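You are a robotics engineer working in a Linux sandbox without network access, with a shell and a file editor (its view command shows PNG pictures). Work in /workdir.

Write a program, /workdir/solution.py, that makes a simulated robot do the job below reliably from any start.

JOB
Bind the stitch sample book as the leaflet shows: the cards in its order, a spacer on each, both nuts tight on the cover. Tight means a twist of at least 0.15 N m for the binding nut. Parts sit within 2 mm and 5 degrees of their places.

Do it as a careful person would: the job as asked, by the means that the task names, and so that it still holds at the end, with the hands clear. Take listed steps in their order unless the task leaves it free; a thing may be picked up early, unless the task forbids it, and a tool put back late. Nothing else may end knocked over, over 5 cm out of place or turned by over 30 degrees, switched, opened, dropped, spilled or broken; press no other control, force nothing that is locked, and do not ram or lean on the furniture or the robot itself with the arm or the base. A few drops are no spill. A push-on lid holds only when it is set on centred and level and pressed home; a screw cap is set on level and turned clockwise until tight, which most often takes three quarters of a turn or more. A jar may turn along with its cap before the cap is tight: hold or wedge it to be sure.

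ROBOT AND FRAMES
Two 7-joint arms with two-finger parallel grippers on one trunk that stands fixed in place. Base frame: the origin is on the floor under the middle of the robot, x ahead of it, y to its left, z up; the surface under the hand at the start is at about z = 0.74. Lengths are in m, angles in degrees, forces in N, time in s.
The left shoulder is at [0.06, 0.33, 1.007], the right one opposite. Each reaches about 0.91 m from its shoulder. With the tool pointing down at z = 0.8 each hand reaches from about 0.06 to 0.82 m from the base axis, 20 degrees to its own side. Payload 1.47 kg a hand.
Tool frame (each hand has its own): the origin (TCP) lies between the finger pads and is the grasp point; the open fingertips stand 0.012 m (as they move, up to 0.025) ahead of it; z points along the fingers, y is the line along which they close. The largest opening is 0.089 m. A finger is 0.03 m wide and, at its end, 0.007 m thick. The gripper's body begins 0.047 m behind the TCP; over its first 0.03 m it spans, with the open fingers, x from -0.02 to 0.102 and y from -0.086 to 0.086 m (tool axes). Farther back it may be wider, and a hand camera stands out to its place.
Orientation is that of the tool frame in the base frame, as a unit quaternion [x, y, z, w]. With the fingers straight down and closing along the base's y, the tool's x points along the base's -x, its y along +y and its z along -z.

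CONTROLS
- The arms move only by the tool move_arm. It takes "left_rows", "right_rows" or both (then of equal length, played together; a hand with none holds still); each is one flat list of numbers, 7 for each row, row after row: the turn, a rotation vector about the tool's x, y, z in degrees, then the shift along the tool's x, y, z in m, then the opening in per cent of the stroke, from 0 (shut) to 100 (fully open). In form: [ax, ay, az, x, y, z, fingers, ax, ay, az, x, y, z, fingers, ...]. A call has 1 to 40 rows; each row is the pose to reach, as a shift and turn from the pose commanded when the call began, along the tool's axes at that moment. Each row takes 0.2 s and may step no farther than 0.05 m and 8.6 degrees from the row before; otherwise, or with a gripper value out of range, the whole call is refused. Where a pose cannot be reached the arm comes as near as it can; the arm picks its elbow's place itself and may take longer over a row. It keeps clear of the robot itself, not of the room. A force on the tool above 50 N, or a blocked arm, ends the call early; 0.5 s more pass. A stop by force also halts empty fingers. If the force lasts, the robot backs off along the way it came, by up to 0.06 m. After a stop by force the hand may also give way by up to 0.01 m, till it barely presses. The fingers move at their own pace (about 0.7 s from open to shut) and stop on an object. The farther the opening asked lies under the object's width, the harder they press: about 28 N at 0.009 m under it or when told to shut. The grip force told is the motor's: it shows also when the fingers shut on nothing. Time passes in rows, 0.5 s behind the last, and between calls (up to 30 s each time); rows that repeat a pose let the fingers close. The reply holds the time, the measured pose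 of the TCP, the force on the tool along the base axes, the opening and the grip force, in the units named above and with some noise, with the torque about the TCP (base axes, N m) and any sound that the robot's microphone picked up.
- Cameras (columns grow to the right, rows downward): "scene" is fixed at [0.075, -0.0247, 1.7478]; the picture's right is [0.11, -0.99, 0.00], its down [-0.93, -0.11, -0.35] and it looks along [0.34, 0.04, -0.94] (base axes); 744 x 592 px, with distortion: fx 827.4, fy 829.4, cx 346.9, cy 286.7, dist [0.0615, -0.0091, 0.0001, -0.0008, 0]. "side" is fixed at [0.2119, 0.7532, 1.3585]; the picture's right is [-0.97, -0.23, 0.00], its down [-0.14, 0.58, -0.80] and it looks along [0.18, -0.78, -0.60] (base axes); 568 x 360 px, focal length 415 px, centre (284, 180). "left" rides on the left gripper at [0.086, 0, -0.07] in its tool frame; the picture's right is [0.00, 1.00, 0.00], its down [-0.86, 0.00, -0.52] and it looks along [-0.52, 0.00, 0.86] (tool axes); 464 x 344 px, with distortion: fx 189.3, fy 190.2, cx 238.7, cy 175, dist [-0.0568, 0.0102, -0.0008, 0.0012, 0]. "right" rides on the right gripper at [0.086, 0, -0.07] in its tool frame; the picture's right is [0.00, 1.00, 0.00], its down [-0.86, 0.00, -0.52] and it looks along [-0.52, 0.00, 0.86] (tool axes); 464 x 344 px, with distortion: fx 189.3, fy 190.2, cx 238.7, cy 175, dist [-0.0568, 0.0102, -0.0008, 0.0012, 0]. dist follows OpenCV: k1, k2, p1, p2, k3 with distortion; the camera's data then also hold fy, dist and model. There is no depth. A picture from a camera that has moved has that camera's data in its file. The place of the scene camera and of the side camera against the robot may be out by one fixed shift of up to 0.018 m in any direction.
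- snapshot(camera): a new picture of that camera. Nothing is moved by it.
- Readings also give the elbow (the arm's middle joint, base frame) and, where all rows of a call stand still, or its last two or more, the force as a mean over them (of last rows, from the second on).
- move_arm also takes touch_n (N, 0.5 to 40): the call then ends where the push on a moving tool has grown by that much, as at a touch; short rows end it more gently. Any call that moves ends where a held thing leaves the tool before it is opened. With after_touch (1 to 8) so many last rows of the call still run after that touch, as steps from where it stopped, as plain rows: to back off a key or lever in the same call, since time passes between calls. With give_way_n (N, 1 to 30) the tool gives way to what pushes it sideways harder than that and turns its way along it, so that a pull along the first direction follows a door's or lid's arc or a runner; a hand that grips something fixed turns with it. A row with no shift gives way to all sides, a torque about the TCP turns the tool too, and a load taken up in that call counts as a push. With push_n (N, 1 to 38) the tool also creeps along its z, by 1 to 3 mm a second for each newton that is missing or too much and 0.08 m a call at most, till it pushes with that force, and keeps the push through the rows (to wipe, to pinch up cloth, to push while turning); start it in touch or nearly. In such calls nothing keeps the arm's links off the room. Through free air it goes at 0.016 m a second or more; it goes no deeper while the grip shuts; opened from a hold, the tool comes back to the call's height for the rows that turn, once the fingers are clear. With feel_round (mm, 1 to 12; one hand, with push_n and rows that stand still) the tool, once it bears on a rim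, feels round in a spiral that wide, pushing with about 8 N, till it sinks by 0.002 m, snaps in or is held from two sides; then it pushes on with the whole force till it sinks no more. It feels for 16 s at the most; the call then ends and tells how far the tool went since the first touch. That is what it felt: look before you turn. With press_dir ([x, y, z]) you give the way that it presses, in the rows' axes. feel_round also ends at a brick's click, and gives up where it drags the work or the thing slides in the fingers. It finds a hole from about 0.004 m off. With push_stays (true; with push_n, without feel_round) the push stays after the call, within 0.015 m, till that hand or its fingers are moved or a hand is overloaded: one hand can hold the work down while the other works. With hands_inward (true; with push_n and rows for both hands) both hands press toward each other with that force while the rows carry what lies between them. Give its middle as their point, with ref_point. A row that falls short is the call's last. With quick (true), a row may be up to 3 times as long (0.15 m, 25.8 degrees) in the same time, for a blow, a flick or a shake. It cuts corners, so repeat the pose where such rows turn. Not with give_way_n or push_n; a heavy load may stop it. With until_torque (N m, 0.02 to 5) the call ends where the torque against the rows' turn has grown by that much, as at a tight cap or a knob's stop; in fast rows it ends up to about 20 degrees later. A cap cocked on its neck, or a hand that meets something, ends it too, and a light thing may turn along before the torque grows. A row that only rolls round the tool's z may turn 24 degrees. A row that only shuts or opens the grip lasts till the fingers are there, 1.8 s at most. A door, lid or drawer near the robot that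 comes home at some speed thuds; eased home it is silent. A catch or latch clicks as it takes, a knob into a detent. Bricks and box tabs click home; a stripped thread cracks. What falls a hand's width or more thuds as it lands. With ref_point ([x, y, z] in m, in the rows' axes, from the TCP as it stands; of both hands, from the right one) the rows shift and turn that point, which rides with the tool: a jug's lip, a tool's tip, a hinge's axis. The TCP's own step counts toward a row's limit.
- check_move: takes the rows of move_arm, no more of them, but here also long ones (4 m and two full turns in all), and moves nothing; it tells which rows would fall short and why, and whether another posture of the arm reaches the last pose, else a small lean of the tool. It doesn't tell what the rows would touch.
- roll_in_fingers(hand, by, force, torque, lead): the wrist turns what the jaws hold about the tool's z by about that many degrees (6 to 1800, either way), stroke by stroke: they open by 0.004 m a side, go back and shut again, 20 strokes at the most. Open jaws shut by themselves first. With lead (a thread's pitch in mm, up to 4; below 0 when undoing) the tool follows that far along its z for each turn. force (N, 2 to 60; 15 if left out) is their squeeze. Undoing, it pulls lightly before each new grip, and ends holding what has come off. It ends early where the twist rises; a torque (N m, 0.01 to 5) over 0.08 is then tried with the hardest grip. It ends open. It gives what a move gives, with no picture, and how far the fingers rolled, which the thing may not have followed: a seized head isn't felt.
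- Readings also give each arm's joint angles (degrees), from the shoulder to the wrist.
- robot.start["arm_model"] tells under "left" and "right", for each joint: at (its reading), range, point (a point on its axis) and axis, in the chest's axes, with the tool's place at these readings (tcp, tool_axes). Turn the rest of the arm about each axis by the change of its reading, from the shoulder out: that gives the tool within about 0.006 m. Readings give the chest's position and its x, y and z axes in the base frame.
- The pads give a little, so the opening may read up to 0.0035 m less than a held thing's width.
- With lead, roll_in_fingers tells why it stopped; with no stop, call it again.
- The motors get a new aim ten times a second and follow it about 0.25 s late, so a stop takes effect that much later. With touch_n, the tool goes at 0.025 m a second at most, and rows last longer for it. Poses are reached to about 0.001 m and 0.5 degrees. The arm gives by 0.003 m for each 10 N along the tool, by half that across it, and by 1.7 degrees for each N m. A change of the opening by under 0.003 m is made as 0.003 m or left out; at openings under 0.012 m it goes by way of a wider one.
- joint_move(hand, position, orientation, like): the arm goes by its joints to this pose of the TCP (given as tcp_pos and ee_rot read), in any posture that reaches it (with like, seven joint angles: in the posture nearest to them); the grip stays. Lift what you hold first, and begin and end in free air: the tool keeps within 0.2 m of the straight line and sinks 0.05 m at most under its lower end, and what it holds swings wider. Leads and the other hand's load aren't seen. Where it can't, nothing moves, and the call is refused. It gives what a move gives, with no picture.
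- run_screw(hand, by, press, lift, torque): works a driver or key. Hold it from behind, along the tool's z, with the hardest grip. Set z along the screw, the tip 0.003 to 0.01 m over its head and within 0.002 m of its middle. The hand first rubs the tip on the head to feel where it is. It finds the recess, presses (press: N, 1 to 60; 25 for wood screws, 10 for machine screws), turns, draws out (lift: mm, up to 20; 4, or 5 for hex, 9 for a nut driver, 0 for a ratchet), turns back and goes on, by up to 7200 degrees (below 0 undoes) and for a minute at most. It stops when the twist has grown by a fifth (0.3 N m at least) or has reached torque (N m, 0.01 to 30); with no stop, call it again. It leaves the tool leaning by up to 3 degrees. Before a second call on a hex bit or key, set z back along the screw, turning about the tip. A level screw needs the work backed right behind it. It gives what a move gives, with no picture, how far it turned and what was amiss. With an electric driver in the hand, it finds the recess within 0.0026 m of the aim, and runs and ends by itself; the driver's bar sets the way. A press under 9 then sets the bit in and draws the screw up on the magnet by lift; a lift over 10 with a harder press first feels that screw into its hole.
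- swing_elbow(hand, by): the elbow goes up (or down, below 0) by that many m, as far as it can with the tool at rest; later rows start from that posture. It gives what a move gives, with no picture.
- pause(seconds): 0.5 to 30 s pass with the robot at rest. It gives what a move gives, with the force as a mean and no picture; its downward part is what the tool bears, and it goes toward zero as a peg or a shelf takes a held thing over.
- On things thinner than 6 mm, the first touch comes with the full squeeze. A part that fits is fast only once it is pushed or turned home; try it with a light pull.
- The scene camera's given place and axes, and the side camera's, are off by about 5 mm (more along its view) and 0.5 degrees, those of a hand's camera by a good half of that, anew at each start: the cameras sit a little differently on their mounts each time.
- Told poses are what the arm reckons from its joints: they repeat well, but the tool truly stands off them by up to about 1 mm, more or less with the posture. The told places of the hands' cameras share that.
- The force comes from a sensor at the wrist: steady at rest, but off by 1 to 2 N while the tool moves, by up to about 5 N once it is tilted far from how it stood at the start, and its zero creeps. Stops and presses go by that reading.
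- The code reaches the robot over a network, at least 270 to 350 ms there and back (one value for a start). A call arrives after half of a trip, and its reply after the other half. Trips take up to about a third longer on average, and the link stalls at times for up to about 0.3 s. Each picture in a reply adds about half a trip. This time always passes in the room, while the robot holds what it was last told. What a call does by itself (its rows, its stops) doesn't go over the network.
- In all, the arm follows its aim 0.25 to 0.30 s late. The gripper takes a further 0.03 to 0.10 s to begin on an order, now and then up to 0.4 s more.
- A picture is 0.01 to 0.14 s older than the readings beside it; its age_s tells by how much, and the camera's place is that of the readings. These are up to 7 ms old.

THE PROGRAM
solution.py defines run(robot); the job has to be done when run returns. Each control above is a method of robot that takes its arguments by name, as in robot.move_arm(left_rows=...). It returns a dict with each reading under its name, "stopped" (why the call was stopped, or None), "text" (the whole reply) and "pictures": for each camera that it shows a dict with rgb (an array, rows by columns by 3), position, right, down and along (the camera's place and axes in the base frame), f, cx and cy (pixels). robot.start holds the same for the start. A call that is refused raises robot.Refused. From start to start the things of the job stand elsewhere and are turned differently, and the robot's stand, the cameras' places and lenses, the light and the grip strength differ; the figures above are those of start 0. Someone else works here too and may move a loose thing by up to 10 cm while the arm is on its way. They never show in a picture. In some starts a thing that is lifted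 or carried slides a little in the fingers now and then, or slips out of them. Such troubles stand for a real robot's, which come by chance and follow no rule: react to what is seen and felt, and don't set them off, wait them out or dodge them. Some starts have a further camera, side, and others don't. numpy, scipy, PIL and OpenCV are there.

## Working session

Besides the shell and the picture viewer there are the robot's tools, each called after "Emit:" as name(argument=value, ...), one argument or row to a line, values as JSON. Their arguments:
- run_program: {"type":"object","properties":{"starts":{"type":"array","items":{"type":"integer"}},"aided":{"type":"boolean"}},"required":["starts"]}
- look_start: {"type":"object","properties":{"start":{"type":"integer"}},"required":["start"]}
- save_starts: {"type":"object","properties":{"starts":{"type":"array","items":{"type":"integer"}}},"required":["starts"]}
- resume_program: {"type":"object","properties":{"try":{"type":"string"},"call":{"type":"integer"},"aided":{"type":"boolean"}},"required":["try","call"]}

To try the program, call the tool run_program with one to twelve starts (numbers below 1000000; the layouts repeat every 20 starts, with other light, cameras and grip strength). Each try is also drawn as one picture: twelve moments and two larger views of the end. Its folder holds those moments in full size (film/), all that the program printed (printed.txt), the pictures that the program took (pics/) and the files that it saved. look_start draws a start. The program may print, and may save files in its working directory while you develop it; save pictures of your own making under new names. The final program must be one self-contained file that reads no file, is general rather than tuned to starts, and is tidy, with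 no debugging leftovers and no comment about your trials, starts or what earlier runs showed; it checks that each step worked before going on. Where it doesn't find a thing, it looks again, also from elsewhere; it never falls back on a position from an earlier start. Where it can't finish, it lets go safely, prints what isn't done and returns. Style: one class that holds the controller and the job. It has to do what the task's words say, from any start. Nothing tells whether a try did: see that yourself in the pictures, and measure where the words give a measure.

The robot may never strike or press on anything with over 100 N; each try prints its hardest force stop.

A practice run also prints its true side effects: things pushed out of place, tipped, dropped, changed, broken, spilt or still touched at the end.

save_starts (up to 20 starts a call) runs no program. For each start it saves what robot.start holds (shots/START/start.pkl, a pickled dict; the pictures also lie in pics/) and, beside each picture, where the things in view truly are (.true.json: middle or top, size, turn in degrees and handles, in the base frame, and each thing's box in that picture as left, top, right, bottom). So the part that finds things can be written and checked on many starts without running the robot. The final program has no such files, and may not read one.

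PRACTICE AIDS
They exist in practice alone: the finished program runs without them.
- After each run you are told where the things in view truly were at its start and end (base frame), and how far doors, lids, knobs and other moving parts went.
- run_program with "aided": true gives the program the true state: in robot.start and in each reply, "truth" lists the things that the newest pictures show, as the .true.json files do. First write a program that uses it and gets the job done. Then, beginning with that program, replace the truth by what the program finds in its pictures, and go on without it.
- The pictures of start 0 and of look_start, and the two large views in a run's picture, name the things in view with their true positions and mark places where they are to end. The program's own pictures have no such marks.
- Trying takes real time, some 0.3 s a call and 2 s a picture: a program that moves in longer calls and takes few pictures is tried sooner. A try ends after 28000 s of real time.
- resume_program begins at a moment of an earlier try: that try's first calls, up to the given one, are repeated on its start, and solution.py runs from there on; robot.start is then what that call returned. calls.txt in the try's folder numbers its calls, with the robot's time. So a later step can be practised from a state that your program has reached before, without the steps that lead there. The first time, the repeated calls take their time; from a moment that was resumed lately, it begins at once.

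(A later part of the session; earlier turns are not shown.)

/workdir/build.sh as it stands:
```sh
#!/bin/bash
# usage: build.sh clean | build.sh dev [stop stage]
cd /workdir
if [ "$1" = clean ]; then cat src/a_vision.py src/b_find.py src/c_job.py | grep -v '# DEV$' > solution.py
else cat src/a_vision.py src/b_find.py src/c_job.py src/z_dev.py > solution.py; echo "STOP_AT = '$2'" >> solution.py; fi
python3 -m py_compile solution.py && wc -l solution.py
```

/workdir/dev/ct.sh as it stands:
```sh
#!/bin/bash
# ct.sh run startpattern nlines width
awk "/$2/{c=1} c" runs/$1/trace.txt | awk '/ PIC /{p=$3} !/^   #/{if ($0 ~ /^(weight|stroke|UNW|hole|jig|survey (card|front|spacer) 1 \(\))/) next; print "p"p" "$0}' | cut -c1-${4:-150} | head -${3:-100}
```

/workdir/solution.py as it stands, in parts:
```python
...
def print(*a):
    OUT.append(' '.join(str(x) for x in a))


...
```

```bash
cd /workdir && tail -n 130 runs/030_start1206/trace.txt | cut -c1-200 | head -75; tail -5 runs/030_start1206/calls.txt | cut -c1-200
```

```text
   #428 t977 w1517 r n5 (0.5472 -0.0889 0.8449) y90 j-64 e[0.3 -0.0 -0.6 | -0.08 0.08 -0.00] F(-0.1 0.3 -1) Tz-0.02 g23.5/22    
   #429 t979 w1521 r n6 (0.5477 -0.0889 0.8279) y90 j-64 e[0.3 0.5 -0.3 | -0.08 0.08 -0.00] F(0 0.5 -0.9) Tz0.00 g23.5/22    
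   #430 t982 w1526 r n10 (0.5477 -0.0891 0.8218) y90 j-64 e[0.1 0.4 -0.0 | -0.07 0.07 0.00] F(-0.3 0.3 -0.1) Tz-0.02 g23.5/22 {'touch_n': 3}  stopped in row 9 (right hand): TOUCH 
on tip 0.2002
   #431 t984 w1529 r n4 (0.543 -0.0895 0.8233) y90 j-63 e[-0.3 -0.0 -0.0 | -0.08 0.08 -0.00] F(0 0.6 -1.2) Tz-0.01 g23.5/22    
weight (-0.1 0.5 -1.1)
   #433 t988 w1536 r n5 (0.5433 -0.0893 0.8199) y90 j-63 e[-0.1 0.3 -0.0 | -0.07 0.07 0.00] F(-0.1 0.5 -2.5) Tz-0.02 g23.5/21 {'touch_n': 3}  stopped in row 5 (right hand): TOUCH 
   #434 t989 w1538 r n2 (0.5432 -0.0895 0.8214) y90 j-63 e[-0.3 0.2 -1.5 | -0.07 0.07 0.00] F(0 0.5 -0.6) Tz-0.01 g38.1/0    
   #435 t991 w1540 r n3 (0.5425 -0.0897 0.8191) y90 j-63 e[-0.4 0.0 -0.9 | -0.08 0.08 -0.00] F(0 0.4 -0.8) Tz-0.03 g38.1/0    
   #436 t993 w1541 r n6 (0.5431 -0.0892 0.8185) y-165 j-160 e[-0.7 0.0 -0.1 | 0.10 0.26 -0.23] F(0 0.3 -0.9) Tz-0.01 g34.8/0    
   #437 t997 w1556 r n15 (0.5426 -0.0903 0.8183) y-141 j151 e[0.6 -0.8 -1.5 | 0.26 -0.06 0.21] F(-0.7 -1.9 1.8) Tz0.00 g21.9/14 {'until_torque': 0.1}   
stroke 150.9 None
   #438 t1001 w1561 r n15 (0.5424 -0.0893 0.8177) y178 j-146 e[0.2 0.0 -0.9 | -0.25 -0.02 -0.41] F(0 1 -0.7) Tz-0.01 g35.6/0    
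   #439 t1006 w1576 r n15 (0.5424 -0.0892 0.8166) y-158 j167 e[0.1 0.2 -0.3 | 0.17 -0.10 0.41] F(-0.2 -0.4 -0.5) Tz0.01 g21.9/14 {'until_torque': 0.1}   
stroke 166.6 None
   #440 t1010 w1581 r n15 (0.5423 -0.0896 0.8165) y176 j-143 e[0.2 -0.3 -0.2 | -0.09 -0.25 -0.00] F(-0.2 0.4 -0.8) Tz-0.02 g35.6/0    
   #441 t1015 w1596 r n15 (0.5427 -0.0899 0.8158) y-160 j168 e[-0.0 -0.6 -0.2 | 0.19 -0.16 0.18] F(-0.3 -0.2 -0.9) Tz-0.03 g24.0/16 {'until_torque': 0.1}   
stroke 167.5 None
   #442 t1019 w1600 r n15 (0.5422 -0.0898 0.8157) y176 j-142 e[0.3 -0.4 -0.1 | 0.40 0.13 0.07] F(-0.2 0.5 -0.7) Tz-0.01 g35.9/0    
   #443 t1023 w1615 r n15 (0.5428 -0.0896 0.8151) y-160 j168 e[-0.3 -0.2 -0.3 | 0.01 -0.24 0.23] F(-0.7 0.1 -0.5) Tz-0.03 g22.4/13 {'until_torque': 0.1}   
stroke 168.2 None
   #444 t1027 w1621 r n16 (0.5428 -0.09 0.8153) y176 j-142 e[-0.4 -0.5 -0.5 | 0.08 -0.23 0.03] F(0 0.5 -0.6) Tz-0.02 g35.6/0    
   #445 t1032 w1640 r n15 (0.5426 -0.0895 0.8147) y-160 j168 e[-0.1 0.0 -0.5 | -0.06 0.02 0.31] F(-0.8 -0.3 -0.6) Tz0.00 g24.0/16 {'until_torque': 0.1}   
stroke 167.8 None
   #446 t1036 w1647 r n15 (0.5428 -0.0898 0.8147) y176 j-143 e[-0.3 -0.2 -0.5 | -0.05 -0.07 -0.06] F(0.1 0.2 -0.4) Tz-0.03 g35.9/0    
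   #447 t1040 w1669 r n15 (0.5426 -0.0898 0.8139) y-160 j168 e[0.0 -0.2 -0.4 | -0.06 0.04 0.26] F(-0.8 -0.3 -0.6) Tz-0.02 g22.4/13 {'until_torque': 0.1}   
stroke 168.2 None
   #448 t1044 w1677 r n16 (0.5424 -0.0895 0.8143) y176 j-142 e[0.2 0.1 -0.8 | -0.15 -0.05 0.15] F(-0.1 0.4 -0.4) Tz-0.02 g35.6/0    
   #449 t1048 w1690 r n15 (0.5428 -0.0901 0.8137) y-14 j34 e[0.4 0.4 -0.4 | 0.12 0.03 0.53] F(0.1 1.8 -0.6) Tz-0.07 g22.4/13 {'until_torque': 0.1}  stopped in row 11 (right hand): the torque grew by t
stroke 34.3 stopped in row 11 (right hand): the torque grew by the amount asked; the commanded pose is now the measured one
   #450 t1049 w1694 r n2 (0.5429 -0.0902 0.8135) y-13 j33 e[0.5 0.5 -0.2 | 0.01 0.04 0.49] F(0.1 0.3 -0.6) Tz-0.01 g35.6/0    
   #451 t1054 w1710 r n38 (0.5431 -0.0903 0.8137) y-37 j56 e[0.7 0.2 -0.4 | 0.18 0.22 0.07] F(0.4 1 -0.5) Tz-0.03 g22.4/27 {'until_torque': 0.26}  stopped in row 10 (right hand): the torque grew by th
stroke 56.1 stopped in row 10 (right hand): the torque grew by the amount asked; the commanded pose is now the measured one
   #452 t1056 w1714 r n2 (0.5431 -0.0904 0.8136) y-37 j56 e[0.8 0.2 -0.3 | 0.07 0.26 -0.04] F(0.1 0.5 -0.7) Tz-0.02 g39.7/0    
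   #453 t1057 w1716 r n4 (0.5427 -0.0908 0.8372) y-37 j57 e[0.6 0.8 -0.9 | 0.17 0.17 -0.03] F(0 0.1 -0.9) Tz-0.03 g39.7/0    
   #454 t1059 w1718 r n7 (0.5429 -0.0894 0.8369) y-0 j22 e[0.4 0.1 -0.6 | 0.00 0.46 -0.15] F(-0.2 0.4 -0.6) Tz-0.01 g0.0/23    
   #455 t1061 w1720 r n3 (0.543 -0.0897 0.8237) y-0 j22 e[0.5 0.4 -0.1 | 0.00 0.46 -0.15] F(0.1 0.4 -0.6) Tz-0.02 g0.0/22 {'touch_n': 3}   
   #456 t1063 w1724 r n4 (0.5431 -0.0894 0.8201) y-0 j22 e[0.6 0.1 0.1 | 0.00 0.46 -0.15] F(0.1 0.5 -0.1) Tz0.00 g0.0/22 {'touch_n': 3}  stopped in row 4 (right hand): TOUCH 
   #457 t1064 w1729 r n4 (0.5426 -0.0898 0.8363) y-0 j22 e[0.1 0.5 -0.0 | 0.00 0.11 -0.04] F(-0.1 0.5 -0.8) Tz0.00 g0.0/23    
nut height 0.5 True
   #458 t1068 w1733 r n15 (0.5443 -0.1901 0.827) y90 j-74 e[-0.5 0.6 0.2 | -0.16 0.16 0.08] F(0 0.6 -0.4) Tz-0.01 g40.0/0    
   #459 t1070 w1736 r n4 (0.5438 -0.1905 0.8128) y90 j-74 e[-0.9 0.1 0.4 | -0.16 0.16 0.08] F(0.2 0.3 -0.2) Tz-0.01 g40.0/0 {'touch_n': 4}   
   #460 t1071 w1737 r n2 (0.5437 -0.1905 0.8129) y91 j-75 e[-0.9 0.0 0.3 | -0.33 0.16 0.11] F(0.2 0.3 -0.5) Tz-0.02 g35.9/0    
   #461 t1074 w1744 r n38 (0.5435 -0.1902 0.8129) y86 j-70 e[-0.4 -0.1 0.2 | -0.10 -0.03 0.11] F(-0.5 0.9 -0.7) Tz0.01 g23.2/28 {'until_torque': 0.26}  stopped in row 4 (right hand): the torque grew b
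stroke -70.5 stopped in row 4 (right hand): the torque grew by the amount asked; the commanded pose is now the measured one
   #462 t1075 w1748 r n2 (0.5438 -0.1904 0.813) y86 j-70 e[-0.6 0.2 0.1 | -0.10 -0.03 0.11] F(0 0.5 -0.6) Tz-0.02 g40.0/0    
   #463 t1077 w1750 r n4 (0.5432 -0.1903 0.8358) y86 j-70 e[-0.4 -0.5 0.5 | -0.08 -0.03 0.09] F(0.2 0.4 -0.8) Tz-0.01 g40.0/0    
   #464 t1078 w1752 r n3 (0.544 -0.1895 0.8631) y90 j-74 e[0.1 0.3 0.1 | 0.08 -0.08 0.08] F(0.2 0.3 -0.8) Tz-0.02 g40.0/0    
   #465 PIC 77 scene
   #466 PIC 78 right
   #467 t1081 w1757 r n4 (0.5433 -0.1898 0.827) y90 j-74 e[-0.2 -0.4 0.2 | 0.08 -0.08 0.08] F(0 0.3 -0.5) Tz-0.01 g40.0/0    
   #468 t1082 w1759 r n4 (0.5436 -0.1895 0.8135) y90 j-74 e[0.1 -0.1 -0.3 | 0.08 -0.08 0.08] F(0.2 0.5 -0.6) Tz-0.01 g40.0/0 {'touch_n': 4}   
   #470 t1086 w1764 r n2 (0.5434 -0.1895 0.8127) y90 j-74 e[0.1 -0.3 0.5 | 0.08 -0.08 -0.16] F(-0.2 0.4 -0.4) Tz0.09 g22.7/27    
   #471 t1088 w1774 r n2 (0.5438 -0.1896 0.8131) y90 j-74 e[-0.0 0.2 -0.0 | 0.23 -0.07 -0.14] F(-1.3 1.4 -0.6) Tz0.14 g22.7/27    
   #473 t1091 w1787 r n2 (0.5441 -0.1897 0.8132) y90 j-74 e[-0.1 0.5 -0.1 | 0.10 0.03 -0.12] F(-1.1 2.4 -0.6) Tz0.11 g22.4/27    
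   #475 t1094 w1800 r n2 (0.544 -0.1896 0.8135) y89 j-74 e[0.0 0.3 -0.4 | 0.08 0.02 -0.02] F(-0.7 0.9 -0.7) Tz0.08 g22.4/27    
   #477 t1097 w1812 r n2 (0.5435 -0.1896 0.8136) y89 j-73 e[-0.0 -0.3 -0.4 | 0.14 -0.06 -0.02] F(-0.9 0.9 -0.7) Tz0.11 g22.4/26    
   #479 t1101 w1827 r n2 (0.5436 -0.1897 0.8134) y89 j-73 e[-0.1 -0.1 -0.1 | 0.12 0.11 0.06] F(-0.9 2.2 -0.8) Tz0.13 g22.4/26    
   #481 t1104 w1840 r n2 (0.5437 -0.1899 0.8132) y89 j-73 e[-0.3 0.0 0.1 | 0.09 0.09 -0.12] F(-0.6 2.7 -0.6) Tz0.08 g22.4/26    
   #483 t1107 w1855 r n2 (0.5433 -0.1897 0.8135) y88 j-72 e[-0.0 -0.4 -0.2 | 0.07 -0.09 -0.02] F(-0.6 0.9 -0.7) Tz0.09 g22.4/26    
   #485 t1110 w1870 r n2 (0.5435 -0.1898 0.8132) y88 j-72 e[-0.1 -0.1 0.1 | 0.06 0.09 0.05] F(-1.1 2.2 -0.7) Tz0.14 g22.4/27    
   #487 t1113 w1884 r n2 (0.5433 -0.1897 0.8134) y88 j-72 e[-0.0 -0.3 -0.1 | 0.05 -0.09 -0.04] F(-0.2 1.2 -0.6) Tz0.06 g22.4/26    
   #489 t1116 w1897 r n2 (0.5433 -0.1897 0.8135) y88 j-72 e[-0.0 -0.2 -0.2 | -0.04 0.01 -0.12] F(-0.6 2.7 -0.8) Tz0.11 g22.4/26    
   #491 t1119 w1911 r n2 (0.5432 -0.1899 0.8132) y87 j-72 e[-0.2 -0.3 0.2 | 0.05 0.09 0.06] F(-1 0.8 -0.6) Tz0.12 g22.4/27    
   #493 t1122 w1925 r n2 (0.544 -0.1897 0.8136) y87 j-71 e[0.1 0.6 -0.3 | 0.04 -0.09 -0.12] F(-0.2 0 -0.8) Tz0.06 g22.4/26    
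   #495 t1126 w1939 r n2 (0.5438 -0.1897 0.8132) y87 j-71 e[0.0 0.3 0.2 | 0.11 0.01 -0.03] F(-0.7 -0.1 -0.7) Tz0.09 g22.4/26    
   #497 t1129 w1953 r n2 (0.5434 -0.1898 0.8131) y87 j-71 e[-0.1 -0.2 0.2 | 0.09 0.01 0.05] F(-0.7 0 -0.5) Tz0.12 g22.4/26    
   #499 t1132 w1965 r n2 (0.5431 -0.1896 0.8133) y86 j-70 e[0.1 -0.5 -0.0 | 0.07 -0.16 0.20] F(-0.6 0.5 -0.7) Tz0.10 g22.4/26    
   #501 t1135 w1977 r n2 (0.5434 -0.1897 0.8134) y86 j-70 e[0.0 -0.1 -0.1 | -0.03 -0.04 -0.01] F(-0.3 0.4 -0.5) Tz0.06 g22.4/26    
   #503 t1138 w1992 r n2 (0.543 -0.1896 0.8136) y86 j-70 e[0.1 -0.5 -0.3 | 0.06 -0.12 0.06] F(-0.7 0.7 -0.7) Tz0.11 g22.4/26    
   #505 t1141 w2006 r n2 (0.5438 -0.1899 0.8133) y86 j-70 e[-0.2 0.5 0.1 | 0.14 0.15 -0.11] F(-1.7 0.8 -0.8) Tz0.22 g22.4/26    
   #507 t1144 w2019 r n2 (0.5436 -0.1897 0.8136) y85 j-70 e[0.0 0.1 -0.2 | -0.06 -0.04 -0.02] F(-0.5 0.9 -0.9) Tz0.07 g22.4/26    
   #509 t1148 w2030 r n2 (0.5434 -0.1898 0.8132) y85 j-70 e[-0.1 -0.1 0.2 | 0.04 0.05 0.06] F(-0.7 0.1 -0.6) Tz0.11 g22.4/26    
   #511 t1151 w2041 r n2 (0.5431 -0.1896 0.8134) y85 j-69 e[0.1 -0.4 -0.0 | 0.02 -0.12 0.04] F(-0.5 0.3 -0.7) Tz0.10 g22.4/26    
   #513 t1154 w2051 r n2 (0.5433 -0.1897 0.8135) y85 j-69 e[0.0 -0.1 -0.1 | -0.06 -0.01 -0.14] F(-0.6 0.5 -0.7) Tz0.07 g22.4/27    
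582 1263.9 s snapshot
583 1264.4 s snapshot
584 1266.1 s move_arm
585 1267.5 s move_arm
586 1271.0 s move_arm
```

```bash
cd /workdir && sed -n 461,466p runs/030_start1206/calls.txt; cat > exp/curve.py <<'E'
import numpy as np
def run(robot):
    out = []
    def say(*a): out.append(' '.join(str(x) for x in a))
    def go(rows, gap, **k):
        flat = [v for (deg, dz) in rows for v in (0, 0, deg, 0, 0, dz, min(100, gap / 0.089 * 100))]
        return robot.move_arm(right_rows=flat, **k)
    def nut():
        t = robot.snapshot(camera='right').get('truth') or []
        t = t.get('things', t) if isinstance(t, dict) else t
        return [(x['yaw'], x['centre'][2]) for x in t if 'nut' in x['name'] and x['centre'][1] < -0.14] + [x['yaw'] for x in t if 'front' in x['name']]
    def turn(deg, rate, gap, **k):
        n = min(39, int(np.ceil(abs(deg) / rate)))
        return go([(np.sign(deg) * min(abs(deg), rate * i), 0) for i in range(n + 1)], gap, **k)
    def extra(r):
        return [l[:200] for l in r['text'].split('\n') if l and not l.startswith(('left_', 'right_', 'chest', 'clock', 'stopped', 'truth'))]
    def j(r): return r['right_joint angles'][6]
    OPEN, SHUT = 0.036, 0.012
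    try:
        r = go([(0, 0.008), (0, 0.016), (0, 0.0225), (0, 0.0225)], 0.04)
        say('start', r['right_tcp_pos'], j(r), nut())
        for rate in (3, 1, 0.3, 8):
            r = turn(-70, 6, SHUT); r = go([(0, 0)] * 2, OPEN)
            say('loosened', j(r), nut())
            for T in (0.1, 0.15, 0.2, 0.26):
                for _ in range(9):
                    r = turn(100, rate, SHUT, until_torque=T)
                    stop, tz, jj = r['stopped'], r['right_ft_torque'][2], j(r)
                    r = go([(0, 0)] * 2, OPEN)
                    if stop: break
                say('rate', rate, 'T', T, 'j', jj, 'Tz', tz, nut(), (stop or '')[:24])
        for T in (0.3, 0.35, 0.4, 0.5, 0.6, 0.8):
            r = turn(-60, 20, OPEN) if abs(j(r)) > 40 and False else r
            r = turn(60, 3, SHUT, until_torque=T)
            say('hard T', T, 'j', j(r), 'Tz', r['right_ft_torque'][2], (r['stopped'] or '')[:24], extra(r))
            r = go([(0, 0)] * 2, OPEN)
            say('   ', nut())
            if abs(j(r)) > 100:
                r = turn(-150, 20, OPEN)
    finally:
        print('\n'.join(out))
E
cp exp/curve.py solution.py
```

```text
461 1073.5 s move_arm
462 1075.0 s move_arm
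463 1076.7 s move_arm
464 1078.2 s move_arm
465 1078.5 s snapshot
466 1079.1 s snapshot
```

Emit:
resume_program(
  try="030_start1206",
  call=463,
  aided=true,
)

```text
start 1206: the program ran to its end; ended at 1323 s after 91 calls; force stops 0; side effects: none; picture: runs/031_start1206/film.png
truly, at the start (base frame, m): sample card middle [0.348, -0.425, 0.758], turned -90.0 degrees; spacer strip middle [0.38, -0.03, 0.756], turned 0.0 degrees; sample card middle [0.548, 0.145, 0.758], turned -90.0 degrees; spacer strip middle [0.38, -0.085, 0.756], turned 0.0 degrees; sample card middle [0.548, -0.425, 0.758], turned -90.0 degrees; spacer strip middle [0.38, -0.14, 0.756], turned 0.0 degrees; sample card middle [0.348, 0.145, 0.758], turned -90.0 degrees; spacer strip middle [0.38, -0.195, 0.756], turned 0.0 degrees; sample card middle [0.448, 0.145, 0.758], turned -90.0 degrees; spacer strip middle [0.38, -0.25, 0.756], turned 0.0 degrees; front cover middle [0.448, -0.425, 0.756], turned -90.0 degrees; binding nut middle [0.614, -0.168, 0.749], turned 149.0 degrees; binding nut middle [0.591, -0.265, 0.752], turned 125.0 degrees; book parts board middle [0.448, -0.14, 0.747], turned -90.0 degrees; back cover middle [0.523, -0.14, 0.768], turned -90.0 degrees; sample book leaflet middle [0.765, -0.169, 0.873], turned -82.0 degrees
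truly, at the end (base frame, m): sample card middle [0.523, -0.14, 0.753], turned -91.0 degrees; spacer strip middle [0.543, -0.14, 0.772], turned -90.0 degrees; sample card middle [0.523, -0.141, 0.759], turned -91.0 degrees; spacer strip middle [0.543, -0.14, 0.778], turned -91.0 degrees; sample card middle [0.523, -0.14, 0.765], turned -91.0 degrees; spacer strip middle [0.543, -0.14, 0.766], turned -91.0 degrees; sample card middle [0.523, -0.14, 0.771], turned -91.0 degrees; spacer strip middle [0.543, -0.141, 0.76], turned -91.0 degrees; sample card middle [0.523, -0.14, 0.777], turned -90.0 degrees; spacer strip middle [0.543, -0.14, 0.754], turned -91.0 degrees; front cover middle [0.524, -0.14, 0.781], turned -91.0 degrees; binding nut middle [0.544, -0.09, 0.789], turned -149.0 degrees; binding nut middle [0.543, -0.19, 0.789], turned 48.0 degrees; back cover middle [0.523, -0.14, 0.768], turned -91.0 degrees; book parts board middle [0.448, -0.14, 0.747], turned -90.0 degrees; sample book leaflet middle [0.765, -0.169, 0.873], turned -82.0 degrees
start [0.5434, -0.1903, 0.8139] -70.5 [(71.0, 0.789), -90.0]
loosened -136.4 [(133.0, 0.789), -89.0]
rate 3 T 0.1 j -106.9 Tz -0.07 [(102.0, 0.789), -90.0] stopped in row 12 (right
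rate 3 T 0.15 j -100.9 Tz -0.08 [(97.0, 0.789), -90.0] stopped in row 4 (right 
rate 3 T 0.2 j -86.4 Tz -0.12 [(82.0, 0.789), -90.0] stopped in row 8 (right 
rate 3 T 0.26 j -75.9 Tz -0.09 [(71.0, 0.789), -90.0] stopped in row 6 (right 
loosened -142.0 [(139.0, 0.789), -90.0]
rate 1 T 0.1 j -111.3 Tz -0.06 [(108.0, 0.789), -90.0] stopped in row 35 (right
rate 1 T 0.15 j -96.1 Tz -0.11 [(92.0, 0.789), -90.0] stopped in row 19 (right
rate 1 T 0.2 j -88.7 Tz -0.06 [(85.0, 0.789), -90.0] stopped in row 11 (right
rate 1 T 0.26 j -76.3 Tz -0.02 [(72.0, 0.789), -90.0] stopped in row 16 (right
loosened -142.3 [(141.0, 0.789), -90.0]
rate 0.3 T 0.1 j -105.6 Tz -0.05 [(103.0, 0.789), -90.0] stopped in row 16 (right
rate 0.3 T 0.15 j -94.2 Tz -0.04 [(91.0, 0.789), -90.0] stopped in row 4 (right 
rate 0.3 T 0.2 j -88.1 Tz -0.04 [(85.0, 0.789), -90.0] stopped in row 24 (right
rate 0.3 T 0.26 j -74.5 Tz -0.01 [(72.0, 0.789), -90.0] stopped in row 12 (right
loosened -140.8 [(139.0, 0.789), -90.0]
rate 8 T 0.1 j -104.8 Tz -0.09 [(102.0, 0.789), -90.0] stopped in row 7 (right 
rate 8 T 0.15 j -94.0 Tz -0.13 [(91.0, 0.789), -90.0] stopped in row 4 (right 
rate 8 T 0.2 j -82.8 Tz -0.15 [(79.0, 0.789), -89.0] stopped in row 4 (right 
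rate 8 T 0.26 j -76.2 Tz -0.16 [(72.0, 0.789), -89.0] stopped in row 4 (right 
hard T 0.3 j -69.3 Tz -0.08 stopped in row 5 (right  ["right joints allow a turn about the tool's z of: [280.0, -140.0]"]
    [(66.0, 0.789), -90.0]
hard T 0.35 j -59.5 Tz -0.03 stopped in row 6 (right  ["right joints allow a turn about the tool's z of: [270.0, -150.0]"]
    [(57.0, 0.789), -90.0]
hard T 0.4 j -54.1 Tz 0.07 stopped in row 4 (right  ["right joints allow a turn about the tool's z of: [270.0, -160.0]"]
    [(53.0, 0.789), -91.0]
hard T 0.5 j 2.8 Tz 0.17  ["right joints allow a turn about the tool's z of: [210.0, -220.0]"]
    [(50.0, 0.789), -91.0]
hard T 0.6 j 59.7 Tz 0.04  ["right joints allow a turn about the tool's z of: [150.0, -280.0]"]
    [(49.0, 0.789), -91.0]
hard T 0.8 j 116.8 Tz 0.03  ["right joints allow a turn about the tool's z of: [90.0, -340.0]"]
    [(48.0, 0.789), -91.0]
```

```bash
cd /workdir && ./build.sh clean && cmp solution.py solution_final_v7.py; for r in 1205 1201 1206 1209; do echo "== $r"; grep -c . runs/030_start$r/trace.txt; dev/ct.sh 030_start$r "STAGE ready" 400 130 | grep -E "^p[0-9]* (plan|aside|push|pressed|STAGE|nut height|REF)" | cut -c1-110 | awk '{printf "%s\n",$0}' | grep -v "pressed" ; done
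```

```text
1871 solution.py
== 1205
611
p STAGE ready 92.7 100 31
p7 plan (right True False 0.08555  [0.0 0.0 15.6 | -0.00 -0.00 180.00])
p10 plan (right True False 0.2271  [0.0 0.0 19.0 | -0.00 -0.00 0.00])
p13 plan (left True False 0.264  [-0.0 0.0 15.6 | -0.00 0.00 -0.00])
p16 plan (left True False 0.321  [0.0 0.0 19.0 | -0.00 -0.00 0.00])
p19 plan (right True False 4.101 SB [2.2 0.0 20.7 | 9.42 -0.00 179.75])
p19 push [ 0.24 60.    0.  ] 0.952 [95.0 28.0 -1.1 | -0.00 0.00 -0.00]
p22 plan (right True True 2.215 S [-26.1 0.6 18.9 | 9.08 -2.84 -179.66])
p25 plan (right True False 0.249  [0.0 0.0 19.0 | -0.00 -0.00 180.00])
p28 plan (left True False 0.1093  [-0.0 0.0 15.6 | -0.00 0.00 0.00])
p31 plan (left True False 0.3588  [0.0 0.0 19.0 | -0.00 0.00 -0.00])
p34 plan (left True False 0.182  [0.0 0.0 15.6 | -0.00 0.00 -0.00])
p38 plan (right True True -13.89 S [-26.0 0.4 19.2 | 9.02 -1.82 -179.71])
p41 plan (right True False 0.2764  [0.0 0.0 20.5 | -0.00 0.00 -180.00])
p44 plan (right True False 0.1618  [-0.0 0.0 17.1 | 0.00 0.00 -180.00])
p46 REFERENCE -1.2 -1
p46 STAGE stacked 646.6 843 294
p49 plan (right True False 0.1942  [0.0 0.0 17.9 | -0.00 -0.00 90.00])
p51 nut height 0.7 True
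p54 plan (left True False 0.3936  [0.0 0.0 18.3 | -0.00 0.00 -90.00])
p56 nut height -0.4 True
== 1201
704
p STAGE ready 86.8 99 29
p7 plan (right True False 0.1204  [0.0 0.0 15.6 | -0.00 0.00 -180.00])
p10 plan (right True False 0.2826  [0.0 0.0 19.0 | -0.00 -0.00 180.00])
p13 plan (left True False 0.2976  [-0.0 -0.0 15.6 | -0.00 -0.00 -0.00])
p16 plan (left True False 0.3218  [0.0 -0.0 19.0 | -0.00 -0.00 180.00])
p19 plan (right True False 4.131 SB [2.2 -0.0 20.7 | 9.42 -0.00 179.75])
p19 push [ -0.02 -60.     0.  ] 1.122 [-95.0 14.0 -3.0 | -0.00 -0.00 180.00]
p22 plan (right True False 2.384 AS [60.1 0.0 20.0 | 9.42 -0.00 179.75])
p22 aside [140.0 -79.8 7.8 | -4.76 -4.55 -90.17]
p25 plan (right True True -0.04369 AS [2.1 -2.8 15.5 | 9.25 5.91 0.48])
p25 aside [139.8 -80.2 12.1 | -2.69 -11.93 89.51]
p28 plan (right True True -0.002083 AS [-2.2 3.3 14.7 | 9.72 -17.71 -178.24])
p28 aside [139.7 -80.2 13.8 | 13.98 -3.91 -90.38]
p31 plan (right True True -0.02886 AS [2.1 -2.8 15.6 | -9.36 14.58 -178.67])
p31 aside [140.2 -79.8 12.3 | -12.02 2.67 -90.15]
p34 plan (right True True -1.019 S [2.1 0.0 20.4 | -0.00 6.00 0.00])
p37 plan (right True False 0.3079  [0.0 0.0 19.0 | -0.00 0.00 -180.00])
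p40 plan (left True False 0.1302  [0.0 0.0 15.6 | -0.00 0.00 -0.00])
p43 plan (left True True 1.595  [22.1 0.4 15.7 | -1.33 -6.44 0.07])
p46 plan (left True False 0.3543  [-0.0 -0.0 19.0 | -0.00 -0.00 180.00])
p51 plan (left True False 0.2106  [0.0 0.0 15.6 | -0.00 0.00 0.00])
p54 plan (left True False 0.3902  [0.0 0.0 20.5 | -0.00 -0.00 180.00])
p57 plan (right True False 0.2019  [-0.0 0.0 17.1 | -0.00 0.00 -180.00])
p59 STAGE stacked 847.3 1144 363
p62 plan (right True False 0.2976  [0.0 0.0 17.9 | -0.00 -0.00 90.00])
p64 nut height -0.1 True
p67 plan (right True False 0.5836  [-0.0 0.0 17.9 | -0.00 0.00 -180.00])
p69 nut height -0.4 True
== 1206
714
p STAGE ready 76.7 89 26
p7 plan (right True False 0.1318  [-0.0 0.0 15.6 | -0.00 -0.00 180.00])
p13 plan (right False False 0.5031  [0.0 0.0 19.0 | -0.00 0.00 -180.00])
p14 plan (right True False 0.2513  [0.0 0.0 19.0 | -0.00 -0.00 180.00])
p17 plan (left True False 0.3219  [0.0 0.0 15.6 | -0.00 -0.00 0.00])
p21 plan (right True True -10.79 SB [2.2 0.7 19.8 | 9.45 2.76 179.64])
p21 push [  0.71 -60.     0.  ] 0.04514 [-95.0 -0.1 -3.5 | 0.04 2.77 179.98]
p24 plan (right True True -10.48 SB [-2.2 0.4 20.1 | 9.45 -1.86 -179.68])
p24 push [-1.17 59.99  0.  ] 0.05982 [95.0 -0.1 -3.9 | 0.03 -1.86 -179.99]
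p27 plan (right True True -10.27 SB [2.1 0.4 20.1 | 9.13 1.73 179.70])
p27 push [  0.26 -60.     0.  ] 0.1831 [-95.0 -28.1 -5.1 | 0.29 -1.73 -179.99]
p30 plan (right True True -10.25 A [58.0 0.3 15.1 | 0.08 1.58 179.99])
p30 aside [140.0 -40.0 0.6 | 0.89 -0.71 -90.05]
p33 plan (right True True -1.594  [1.0 0.2 15.7 | 5.17 0.97 179.91])
p36 plan (right True False 0.2665  [0.0 0.0 19.0 | -0.00 0.00 -180.00])
p39 plan (right True False 0.2985  [0.0 0.0 15.6 | -0.00 -0.00 180.00])
p42 plan (right True False 0.2862  [0.0 0.0 19.0 | -0.00 -0.00 180.00])
p45 plan (left True False 0.1645  [0.0 0.0 15.6 | -0.00 0.00 -0.00])
p48 plan (left True False 0.3831  [0.0 0.0 19.0 | -0.00 0.00 -0.00])
p51 plan (left True False 0.2393  [0.0 0.0 15.6 | -0.00 -0.00 -0.00])
p54 plan (right True False 0.3125  [-0.0 0.0 20.5 | -0.00 0.00 -180.00])
p57 plan (right True False 0.2114  [0.0 -0.0 17.1 | -0.00 -0.00 180.00])
p59 REFERENCE -1.1 -0.8
p59 STAGE stacked 777.5 1078 342
p62 plan (right True False 0.3323  [0.0 -0.0 17.9 | -0.00 -0.00 90.00])
p64 nut height 0.6 True
p67 plan (right True True 1.754 A [0.7 14.7 12.2 | -35.20 28.32 68.86])
p67 aside [118.1 38.8 14.3 | 20.19 -7.72 -73.83]
p70 plan (right True False 0.3068  [0.0 0.0 17.9 | -0.00 -0.00 90.00])
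p74 plan (right True False 0.6296  [0.0 0.0 17.9 | -0.00 -0.00 75.00])
p76 nut height 0.5 True
== 1209
583
p STAGE ready 75.2 87 26
p7 plan (right True False 0.1602  [0.0 0.0 15.6 | -0.00 -0.00 180.00])
p10 plan (right True False 0.3208  [0.0 0.0 19.0 | -0.00 -0.00 180.00])
p13 plan (left True False 0.342  [0.0 0.0 15.6 | -0.00 0.00 -0.00])
p16 plan (left True False 0.3568  [0.0 0.0 19.0 | -0.00 0.00 -0.00])
p19 plan (right True False 0.3361  [0.0 -0.0 15.6 | -0.00 -0.00 180.00])
p22 plan (right True False 0.344  [-0.0 0.0 19.0 | -0.00 0.00 -180.00])
p25 plan (left True False 0.1687  [0.0 0.0 15.6 | -0.00 0.00 0.00])
p28 plan (left True False 0.3872  [0.0 0.0 19.0 | -0.00 -0.00 0.00])
p31 plan (left True False 0.2527  [-0.0 0.0 15.6 | -0.00 0.00 -0.00])
p33 REFERENCE -1 -0.9
p34 plan (left True False 0.4206  [0.0 0.0 20.5 | -0.00 -0.00 0.00])
p37 plan (right True False 0.2451  [-0.0 -0.0 17.1 | -0.00 -0.00 180.00])
p39 REFERENCE -1.1 -0.8
p39 STAGE stacked 566.0 779 259
p42 plan (right True False 0.3217  [0.0 0.0 17.9 | -0.00 -0.00 90.00])
p44 nut height 0.6 True
p47 plan (left True True 1.518 A [-4.2 14.7 11.7 | -40.64 30.55 100.17])
p47 aside [-117.7 40.0 14.3 | 13.29 17.38 73.20]
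p50 plan (left True False 0.3984  [0.0 0.0 17.9 | -0.00 0.00 -90.00])
p52 nut height 0.3 True
```

```bash
cd /workdir && cat dev/cs.py; ls runs/029_start1205/pics | head -100 | tr '\n' ' '; grep -n "" runs/029_start1205/calls.txt | sed -n '95,260p' | awk '{printf "%s %s %s | ", $1, $2, substr($4,1,4)}' | cut -c1-3500
```

```text
import sys,glob,cv2,numpy as np,os
run,cols,sc=sys.argv[1],int(sys.argv[2]),float(sys.argv[3]);ims=[]
for a in sys.argv[4:]:
    r,i=(a.split(':') if ':' in a else (run,a))
    fs=[f for f in sorted(glob.glob(f'runs/{r}/pics/*.png')) if not os.path.basename(f).startswith('000')]
    f=fs[int(i)];im=cv2.imread(f);im=(255*(im/255.)**.8).astype(np.uint8);k=sc*464/im.shape[1];im=cv2.resize(im,None,fx=k,fy=k,interpolation=cv2.INTER_AREA)[:int(300*sc)]
    im=np.ascontiguousarray(im);cv2.putText(im,r[-4:]+' '+str(i)+' '+os.path.basename(f)[:-4],(3,14),0,.45,(0,255,0),1);ims.append(im)
H=max(i.shape[0] for i in ims);W=max(i.shape[1] for i in ims)
ims=[cv2.copyMakeBorder(i,0,H-i.shape[0],0,W-i.shape[1],0) for i in ims]
while len(ims)%cols: ims.append(np.zeros_like(ims[0]))
cv2.imwrite('v/a.png',np.vstack([np.hstack(ims[j:j+cols]) for j in range(0,len(ims),cols)]))
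000_left.json 000_left.png 000_right.json 000_right.png 000_scene.json 000_scene.png 000_side.json 000_side.png 008_right.json 008_right.png 018_right.json 018_right.png 021_right.json 021_right.png 023_right.json 023_right.png 033_left.json 033_left.png 035_left.json 035_left.png 038_left.json 038_left.png 047_right.json 047_right.png 056_right.json 056_right.png 060_right.json 060_right.png 072_right.json 072_right.png 081_right.json 081_right.png 084_right.json 084_right.png 096_left.json 096_left.png 105_left.json 105_left.png 108_left.json 108_left.png 119_left.json 119_left.png 126_left.json 126_left.png 129_left.json 129_left.png 144_right.json 144_right.png 156_right.json 156_right.png 158_right.json 158_right.png 160_right.json 160_right.png 174_right.json 174_right.png 176_right.json 176_right.png 178_right.json 178_right.png 193_right.json 193_right.png 195_right.json 195_right.png 197_right.json 197_right.png 210_right.json 210_right.png 213_right.json 213_right.png 215_right.json 215_right.png 228_right.json 228_right.png 230_right.json 230_right.png 232_right.json 232_right.png 246_right.json 246_right.png 249_right.json 249_right.png 251_right.json 251_right.png 265_right.json 265_right.png 267_right.json 267_right.png 269_right.json 269_right.png 283_right.json 283_right.png 285_right.json 285_right.png 287_right.json 287_right.png 296_right.json 296_right.png 298_right.json 298_right.png 95:95 236.2 move | 96:96 238.3 move | 97:97 242.2 move | 98:98 242.5 snap | 99:99 245.0 move | 100:100 247.1 move | 101:101 247.5 snap | 102:102 250.8 move | 103:103 252.3 move | 104:104 254.3 move | 105:105 255.8 move | 106:106 258.6 move | 107:107 260.6 move | 108:108 262.8 move | 109:109 266.9 move | 110:110 269.6 move | 111:111 272.5 move | 112:112 275.6 join | 113:113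 278.5 move | 114:114 278.8 snap | 115:115 284.6 move | 116:116 286.2 move | 117:117 289.1 move | 118:118 290.9 move | 119:119 292.4 move | 120:120 295.7 move | 121:121 297.8 move | 122:122 303.0 move | 123:123 304.7 move | 124:124 305.0 snap | 125:125 306.8 move | 126:126 307.1 snap | 127:127 309.1 move | 128:128 309.6 snap | 129:129 320.4 move | 130:130 323.6 move | 131:131 325.5 move | 132:132 327.0 move | 133:133 328.6 move | 134:134 330.7 move | 135:135 334.9 move | 136:136 338.5 move | 137:137 340.0 move | 138:138 342.0 move | 139:139 343.8 move | 140:140 344.1 snap | 141:141 345.9 move | 142:142 346.2 snap | 143:143 348.5 move | 144:144 348.9 snap | 145:145 358.8 move | 146:146 362.3 move | 147:147 364.4 move | 148:148 365.9 move | 149:149 367.3 move | 150:150 369.6 move | 151:151 371.0 move | 152:152 372.9 move | 153:153 376.9 move | 154:154 378.3 move | 155:155 380.5 move | 156:156 382.2 move | 157:157 382.5 snap | 158:158 384.3 move | 159:159 384.7 snap | 160:160 386.7 move | 161:161 387.0 snap | 162:162 396.9 move | 163:163 400.3 move | 164:164 402.4 move | 165:165 403.9 move | 166:166 405.3 move | 167:167 407.6 move | 168:168 409.3 move | 169:169 414.1 move | 170:170 415.6 move | 171:171 417.8 move | 172:172 419.6 move | 173:173 419.9 snap | 174:174 421.8 move | 175:175 422.1 snap | 176:176 424.4 move | 177:177 424.7 snap | 178:178 435.3 move | 179:179 438.7 move | 180:180 440.9 move | 181:181 442.3 move | 182:182 444.0 move | 183:183 446.3 move | 184:184 447.9 move | 185:185 452.7 move | 186:186 454.3 move | 187:187 456.5 move | 188:188 458.2 move | 189:189 458.5 snap | 190:190 460.3 move | 191:191 460.7 snap | 192:192 462.7 move | 193:193 463.1 snap | 194:194 473.5 move | 195:195 476.9 move | 196:196 478.9 move | 197:197 480.3 move | 198:198 481.8 move | 199:199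 484.1 move | 200:200 485.6 move | 201:201 487.3 move | 202:202 492.3 move | 203:203 493.8 move | 204:204 496.0 move | 205:205 497.7 move | 206:206 498.1 snap | 207:207 499.9 move | 208:208 500.2 snap | 209:209 502.3 move | 210:210 502.7 snap | 211:211 512.3 move | 212:212 515.7 move | 213:213 517.7 move | 214:214 519.2 move | 215:215 520.7 move | 216:216 522.9 move | 217:217 524.4 move | 218:218 526.1 move | 219:219 530.9 move | 220:220 532.4 move | 221:221 534.7 move | 222:222 536.3 move | 223:223 536.7 snap | 224:224 538.5 move | 225:225 538.8 snap | 226:226 541.1 move | 227:227 541.4 snap | 228:228 551.6 move | 229:229 555.0 move | 230:230 557.1 move | 231:231 558.6 move | 232:232 560.1 move | 233:233 562.4 move | 234:234 563.9 move | 235:235 565.6 move | 236:236 570.5 move | 237:237 572.0 move | 238:238 574.2 move | 239:239 575.9 move | 240:240 576.2 snap | 241:241 578.0 move | 242:242 578.3 snap | 243:243 580.5 move | 244:244 580.9 snap | 245:245 591.8 move | 246:246 594.9 move | 247:247 596.8 move | 248:248 598.2 move | 249:249 601.5 move | 250:250 603.8 move | 251:251 605.9 move | 252:252 606.2 snap | 253:253 608.0 move | 254:254 608.3 snap | 255:255 610.3 move | 256:256 610.7 snap | 257:257 620.7 move | 258:258 624.1 move | 259:259 626.2 move | 260:260 627.7 move | 
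```

```bash
cd /workdir && python3 dev/cs.py 030_start1201 4 1.0 18 19 20 22 23 25 26 28 29 31 32 34 && sed -n 1,110p src/a_vision.py
```

```text
"""Binds the stitch sample book: cards and spacers onto the posts, then the cover and two nuts.

Poses are 4x4 matrices. A part's frame lies in the middle of its top face, with x along its
length and y toward its holes. The book's frame is that of the back cover.
"""
import contextlib
import itertools
from types import SimpleNamespace

import cv2
import numpy as np
from scipy.optimize import linear_sum_assignment
from scipy.spatial.distance import cdist
from scipy.spatial.transform import Rotation

MM = 0.001
DEG = np.pi / 180

TABLE_GUESS = 0.74          # the table's height, until a finger has felt the back cover
BOARD_DEPTH = 0.003         # the board's top lies this far under the back cover's top
TABLE_DEPTH = 0.009         # and the table this far
REST_HEIGHT = 0.009         # the top of a flat part on its rests stands this far over it
POST_HEIGHT = 0.041         # and the posts' tips this far
POSTS = (0.05, -0.05)       # where they stand along the book
BOARD = ((-0.38, -0.235), (0.38, 0.085))    # the board's corners in the book's frame
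PILOT = 0.003               # the unthreaded length at a post's tip
PITCH = 0.0008
SAMPLES = 5
TIGHT = 0.26                # N m; the job asks for 0.15 at least
STROKE = 0.0888             # the fingers' full opening
PATIENCE = 2200             # s; after this long the job is given up


# ---------------------------------------------------------------- poses

def frame(rotation=np.eye(3), position=(0, 0, 0)):
    pose = np.eye(4)
    pose[:3, :3], pose[:3, 3] = rotation, position
    return pose


def shift(x=0.0, y=0.0, z=0.0):
    return frame(position=(x, y, z))


def turn(axis, degrees):
    return frame(Rotation.from_euler(axis, degrees, degrees=True).as_matrix())


def twist(vector):
    """The pose of a shift (m) and a rotation vector (rad)."""
    return frame(Rotation.from_rotvec(vector[3:6]).as_matrix(), vector[:3])


def untwist(pose):
    return np.concatenate([pose[:3, 3], Rotation.from_matrix(pose[:3, :3]).as_rotvec()])


def inverse(pose):
    return np.linalg.inv(pose)


def carried(pose, points):
    return np.asarray(points) @ pose[:3, :3].T + pose[:3, 3]


def yaw_of(pose):
    return np.arctan2(pose[1, 0], pose[0, 0]) / DEG


def tilt_of(pose):
    return np.arccos(min(1.0, abs(pose[2, 2]))) / DEG


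def levelled(pose):
    return shift(*pose[:3, 3]) @ turn('z', yaw_of(pose))


def at_height(pose, z):
    return shift(z=z - pose[2, 3]) @ pose


def backed(pose, z):
    """The pose moved along its own z to a height."""
    return pose @ shift(z=(z - pose[2, 3]) / pose[2, 2])


def wrapped(degrees):
    return (degrees + 180) % 360 - 180


def apart(first, second):
    """The level distance between two poses."""
    return float(np.linalg.norm(first[:2, 3] - second[:2, 3]))


def changed(poses, changes):
    """Poses after shifts (mm) and turns (degrees) along their own axes, a row of six numbers each."""
    moves = np.tile(np.eye(4), (len(changes), 1, 1))
    moves[:, :3, :3] = Rotation.from_rotvec(changes[:, 3:] * DEG).as_matrix()
    moves[:, :3, 3] = changes[:, :3] * MM
    return poses @ moves


def variations(pose, x=(0,), y=(0,), z=(0,), roll=(0,), pitch=(0,), yaw=(0,)):
    """The pose with every mix of these changes."""
    return changed(pose, np.array(list(itertools.product(x, y, z, roll, pitch, yaw)), float))


def steps(limit, step):
```

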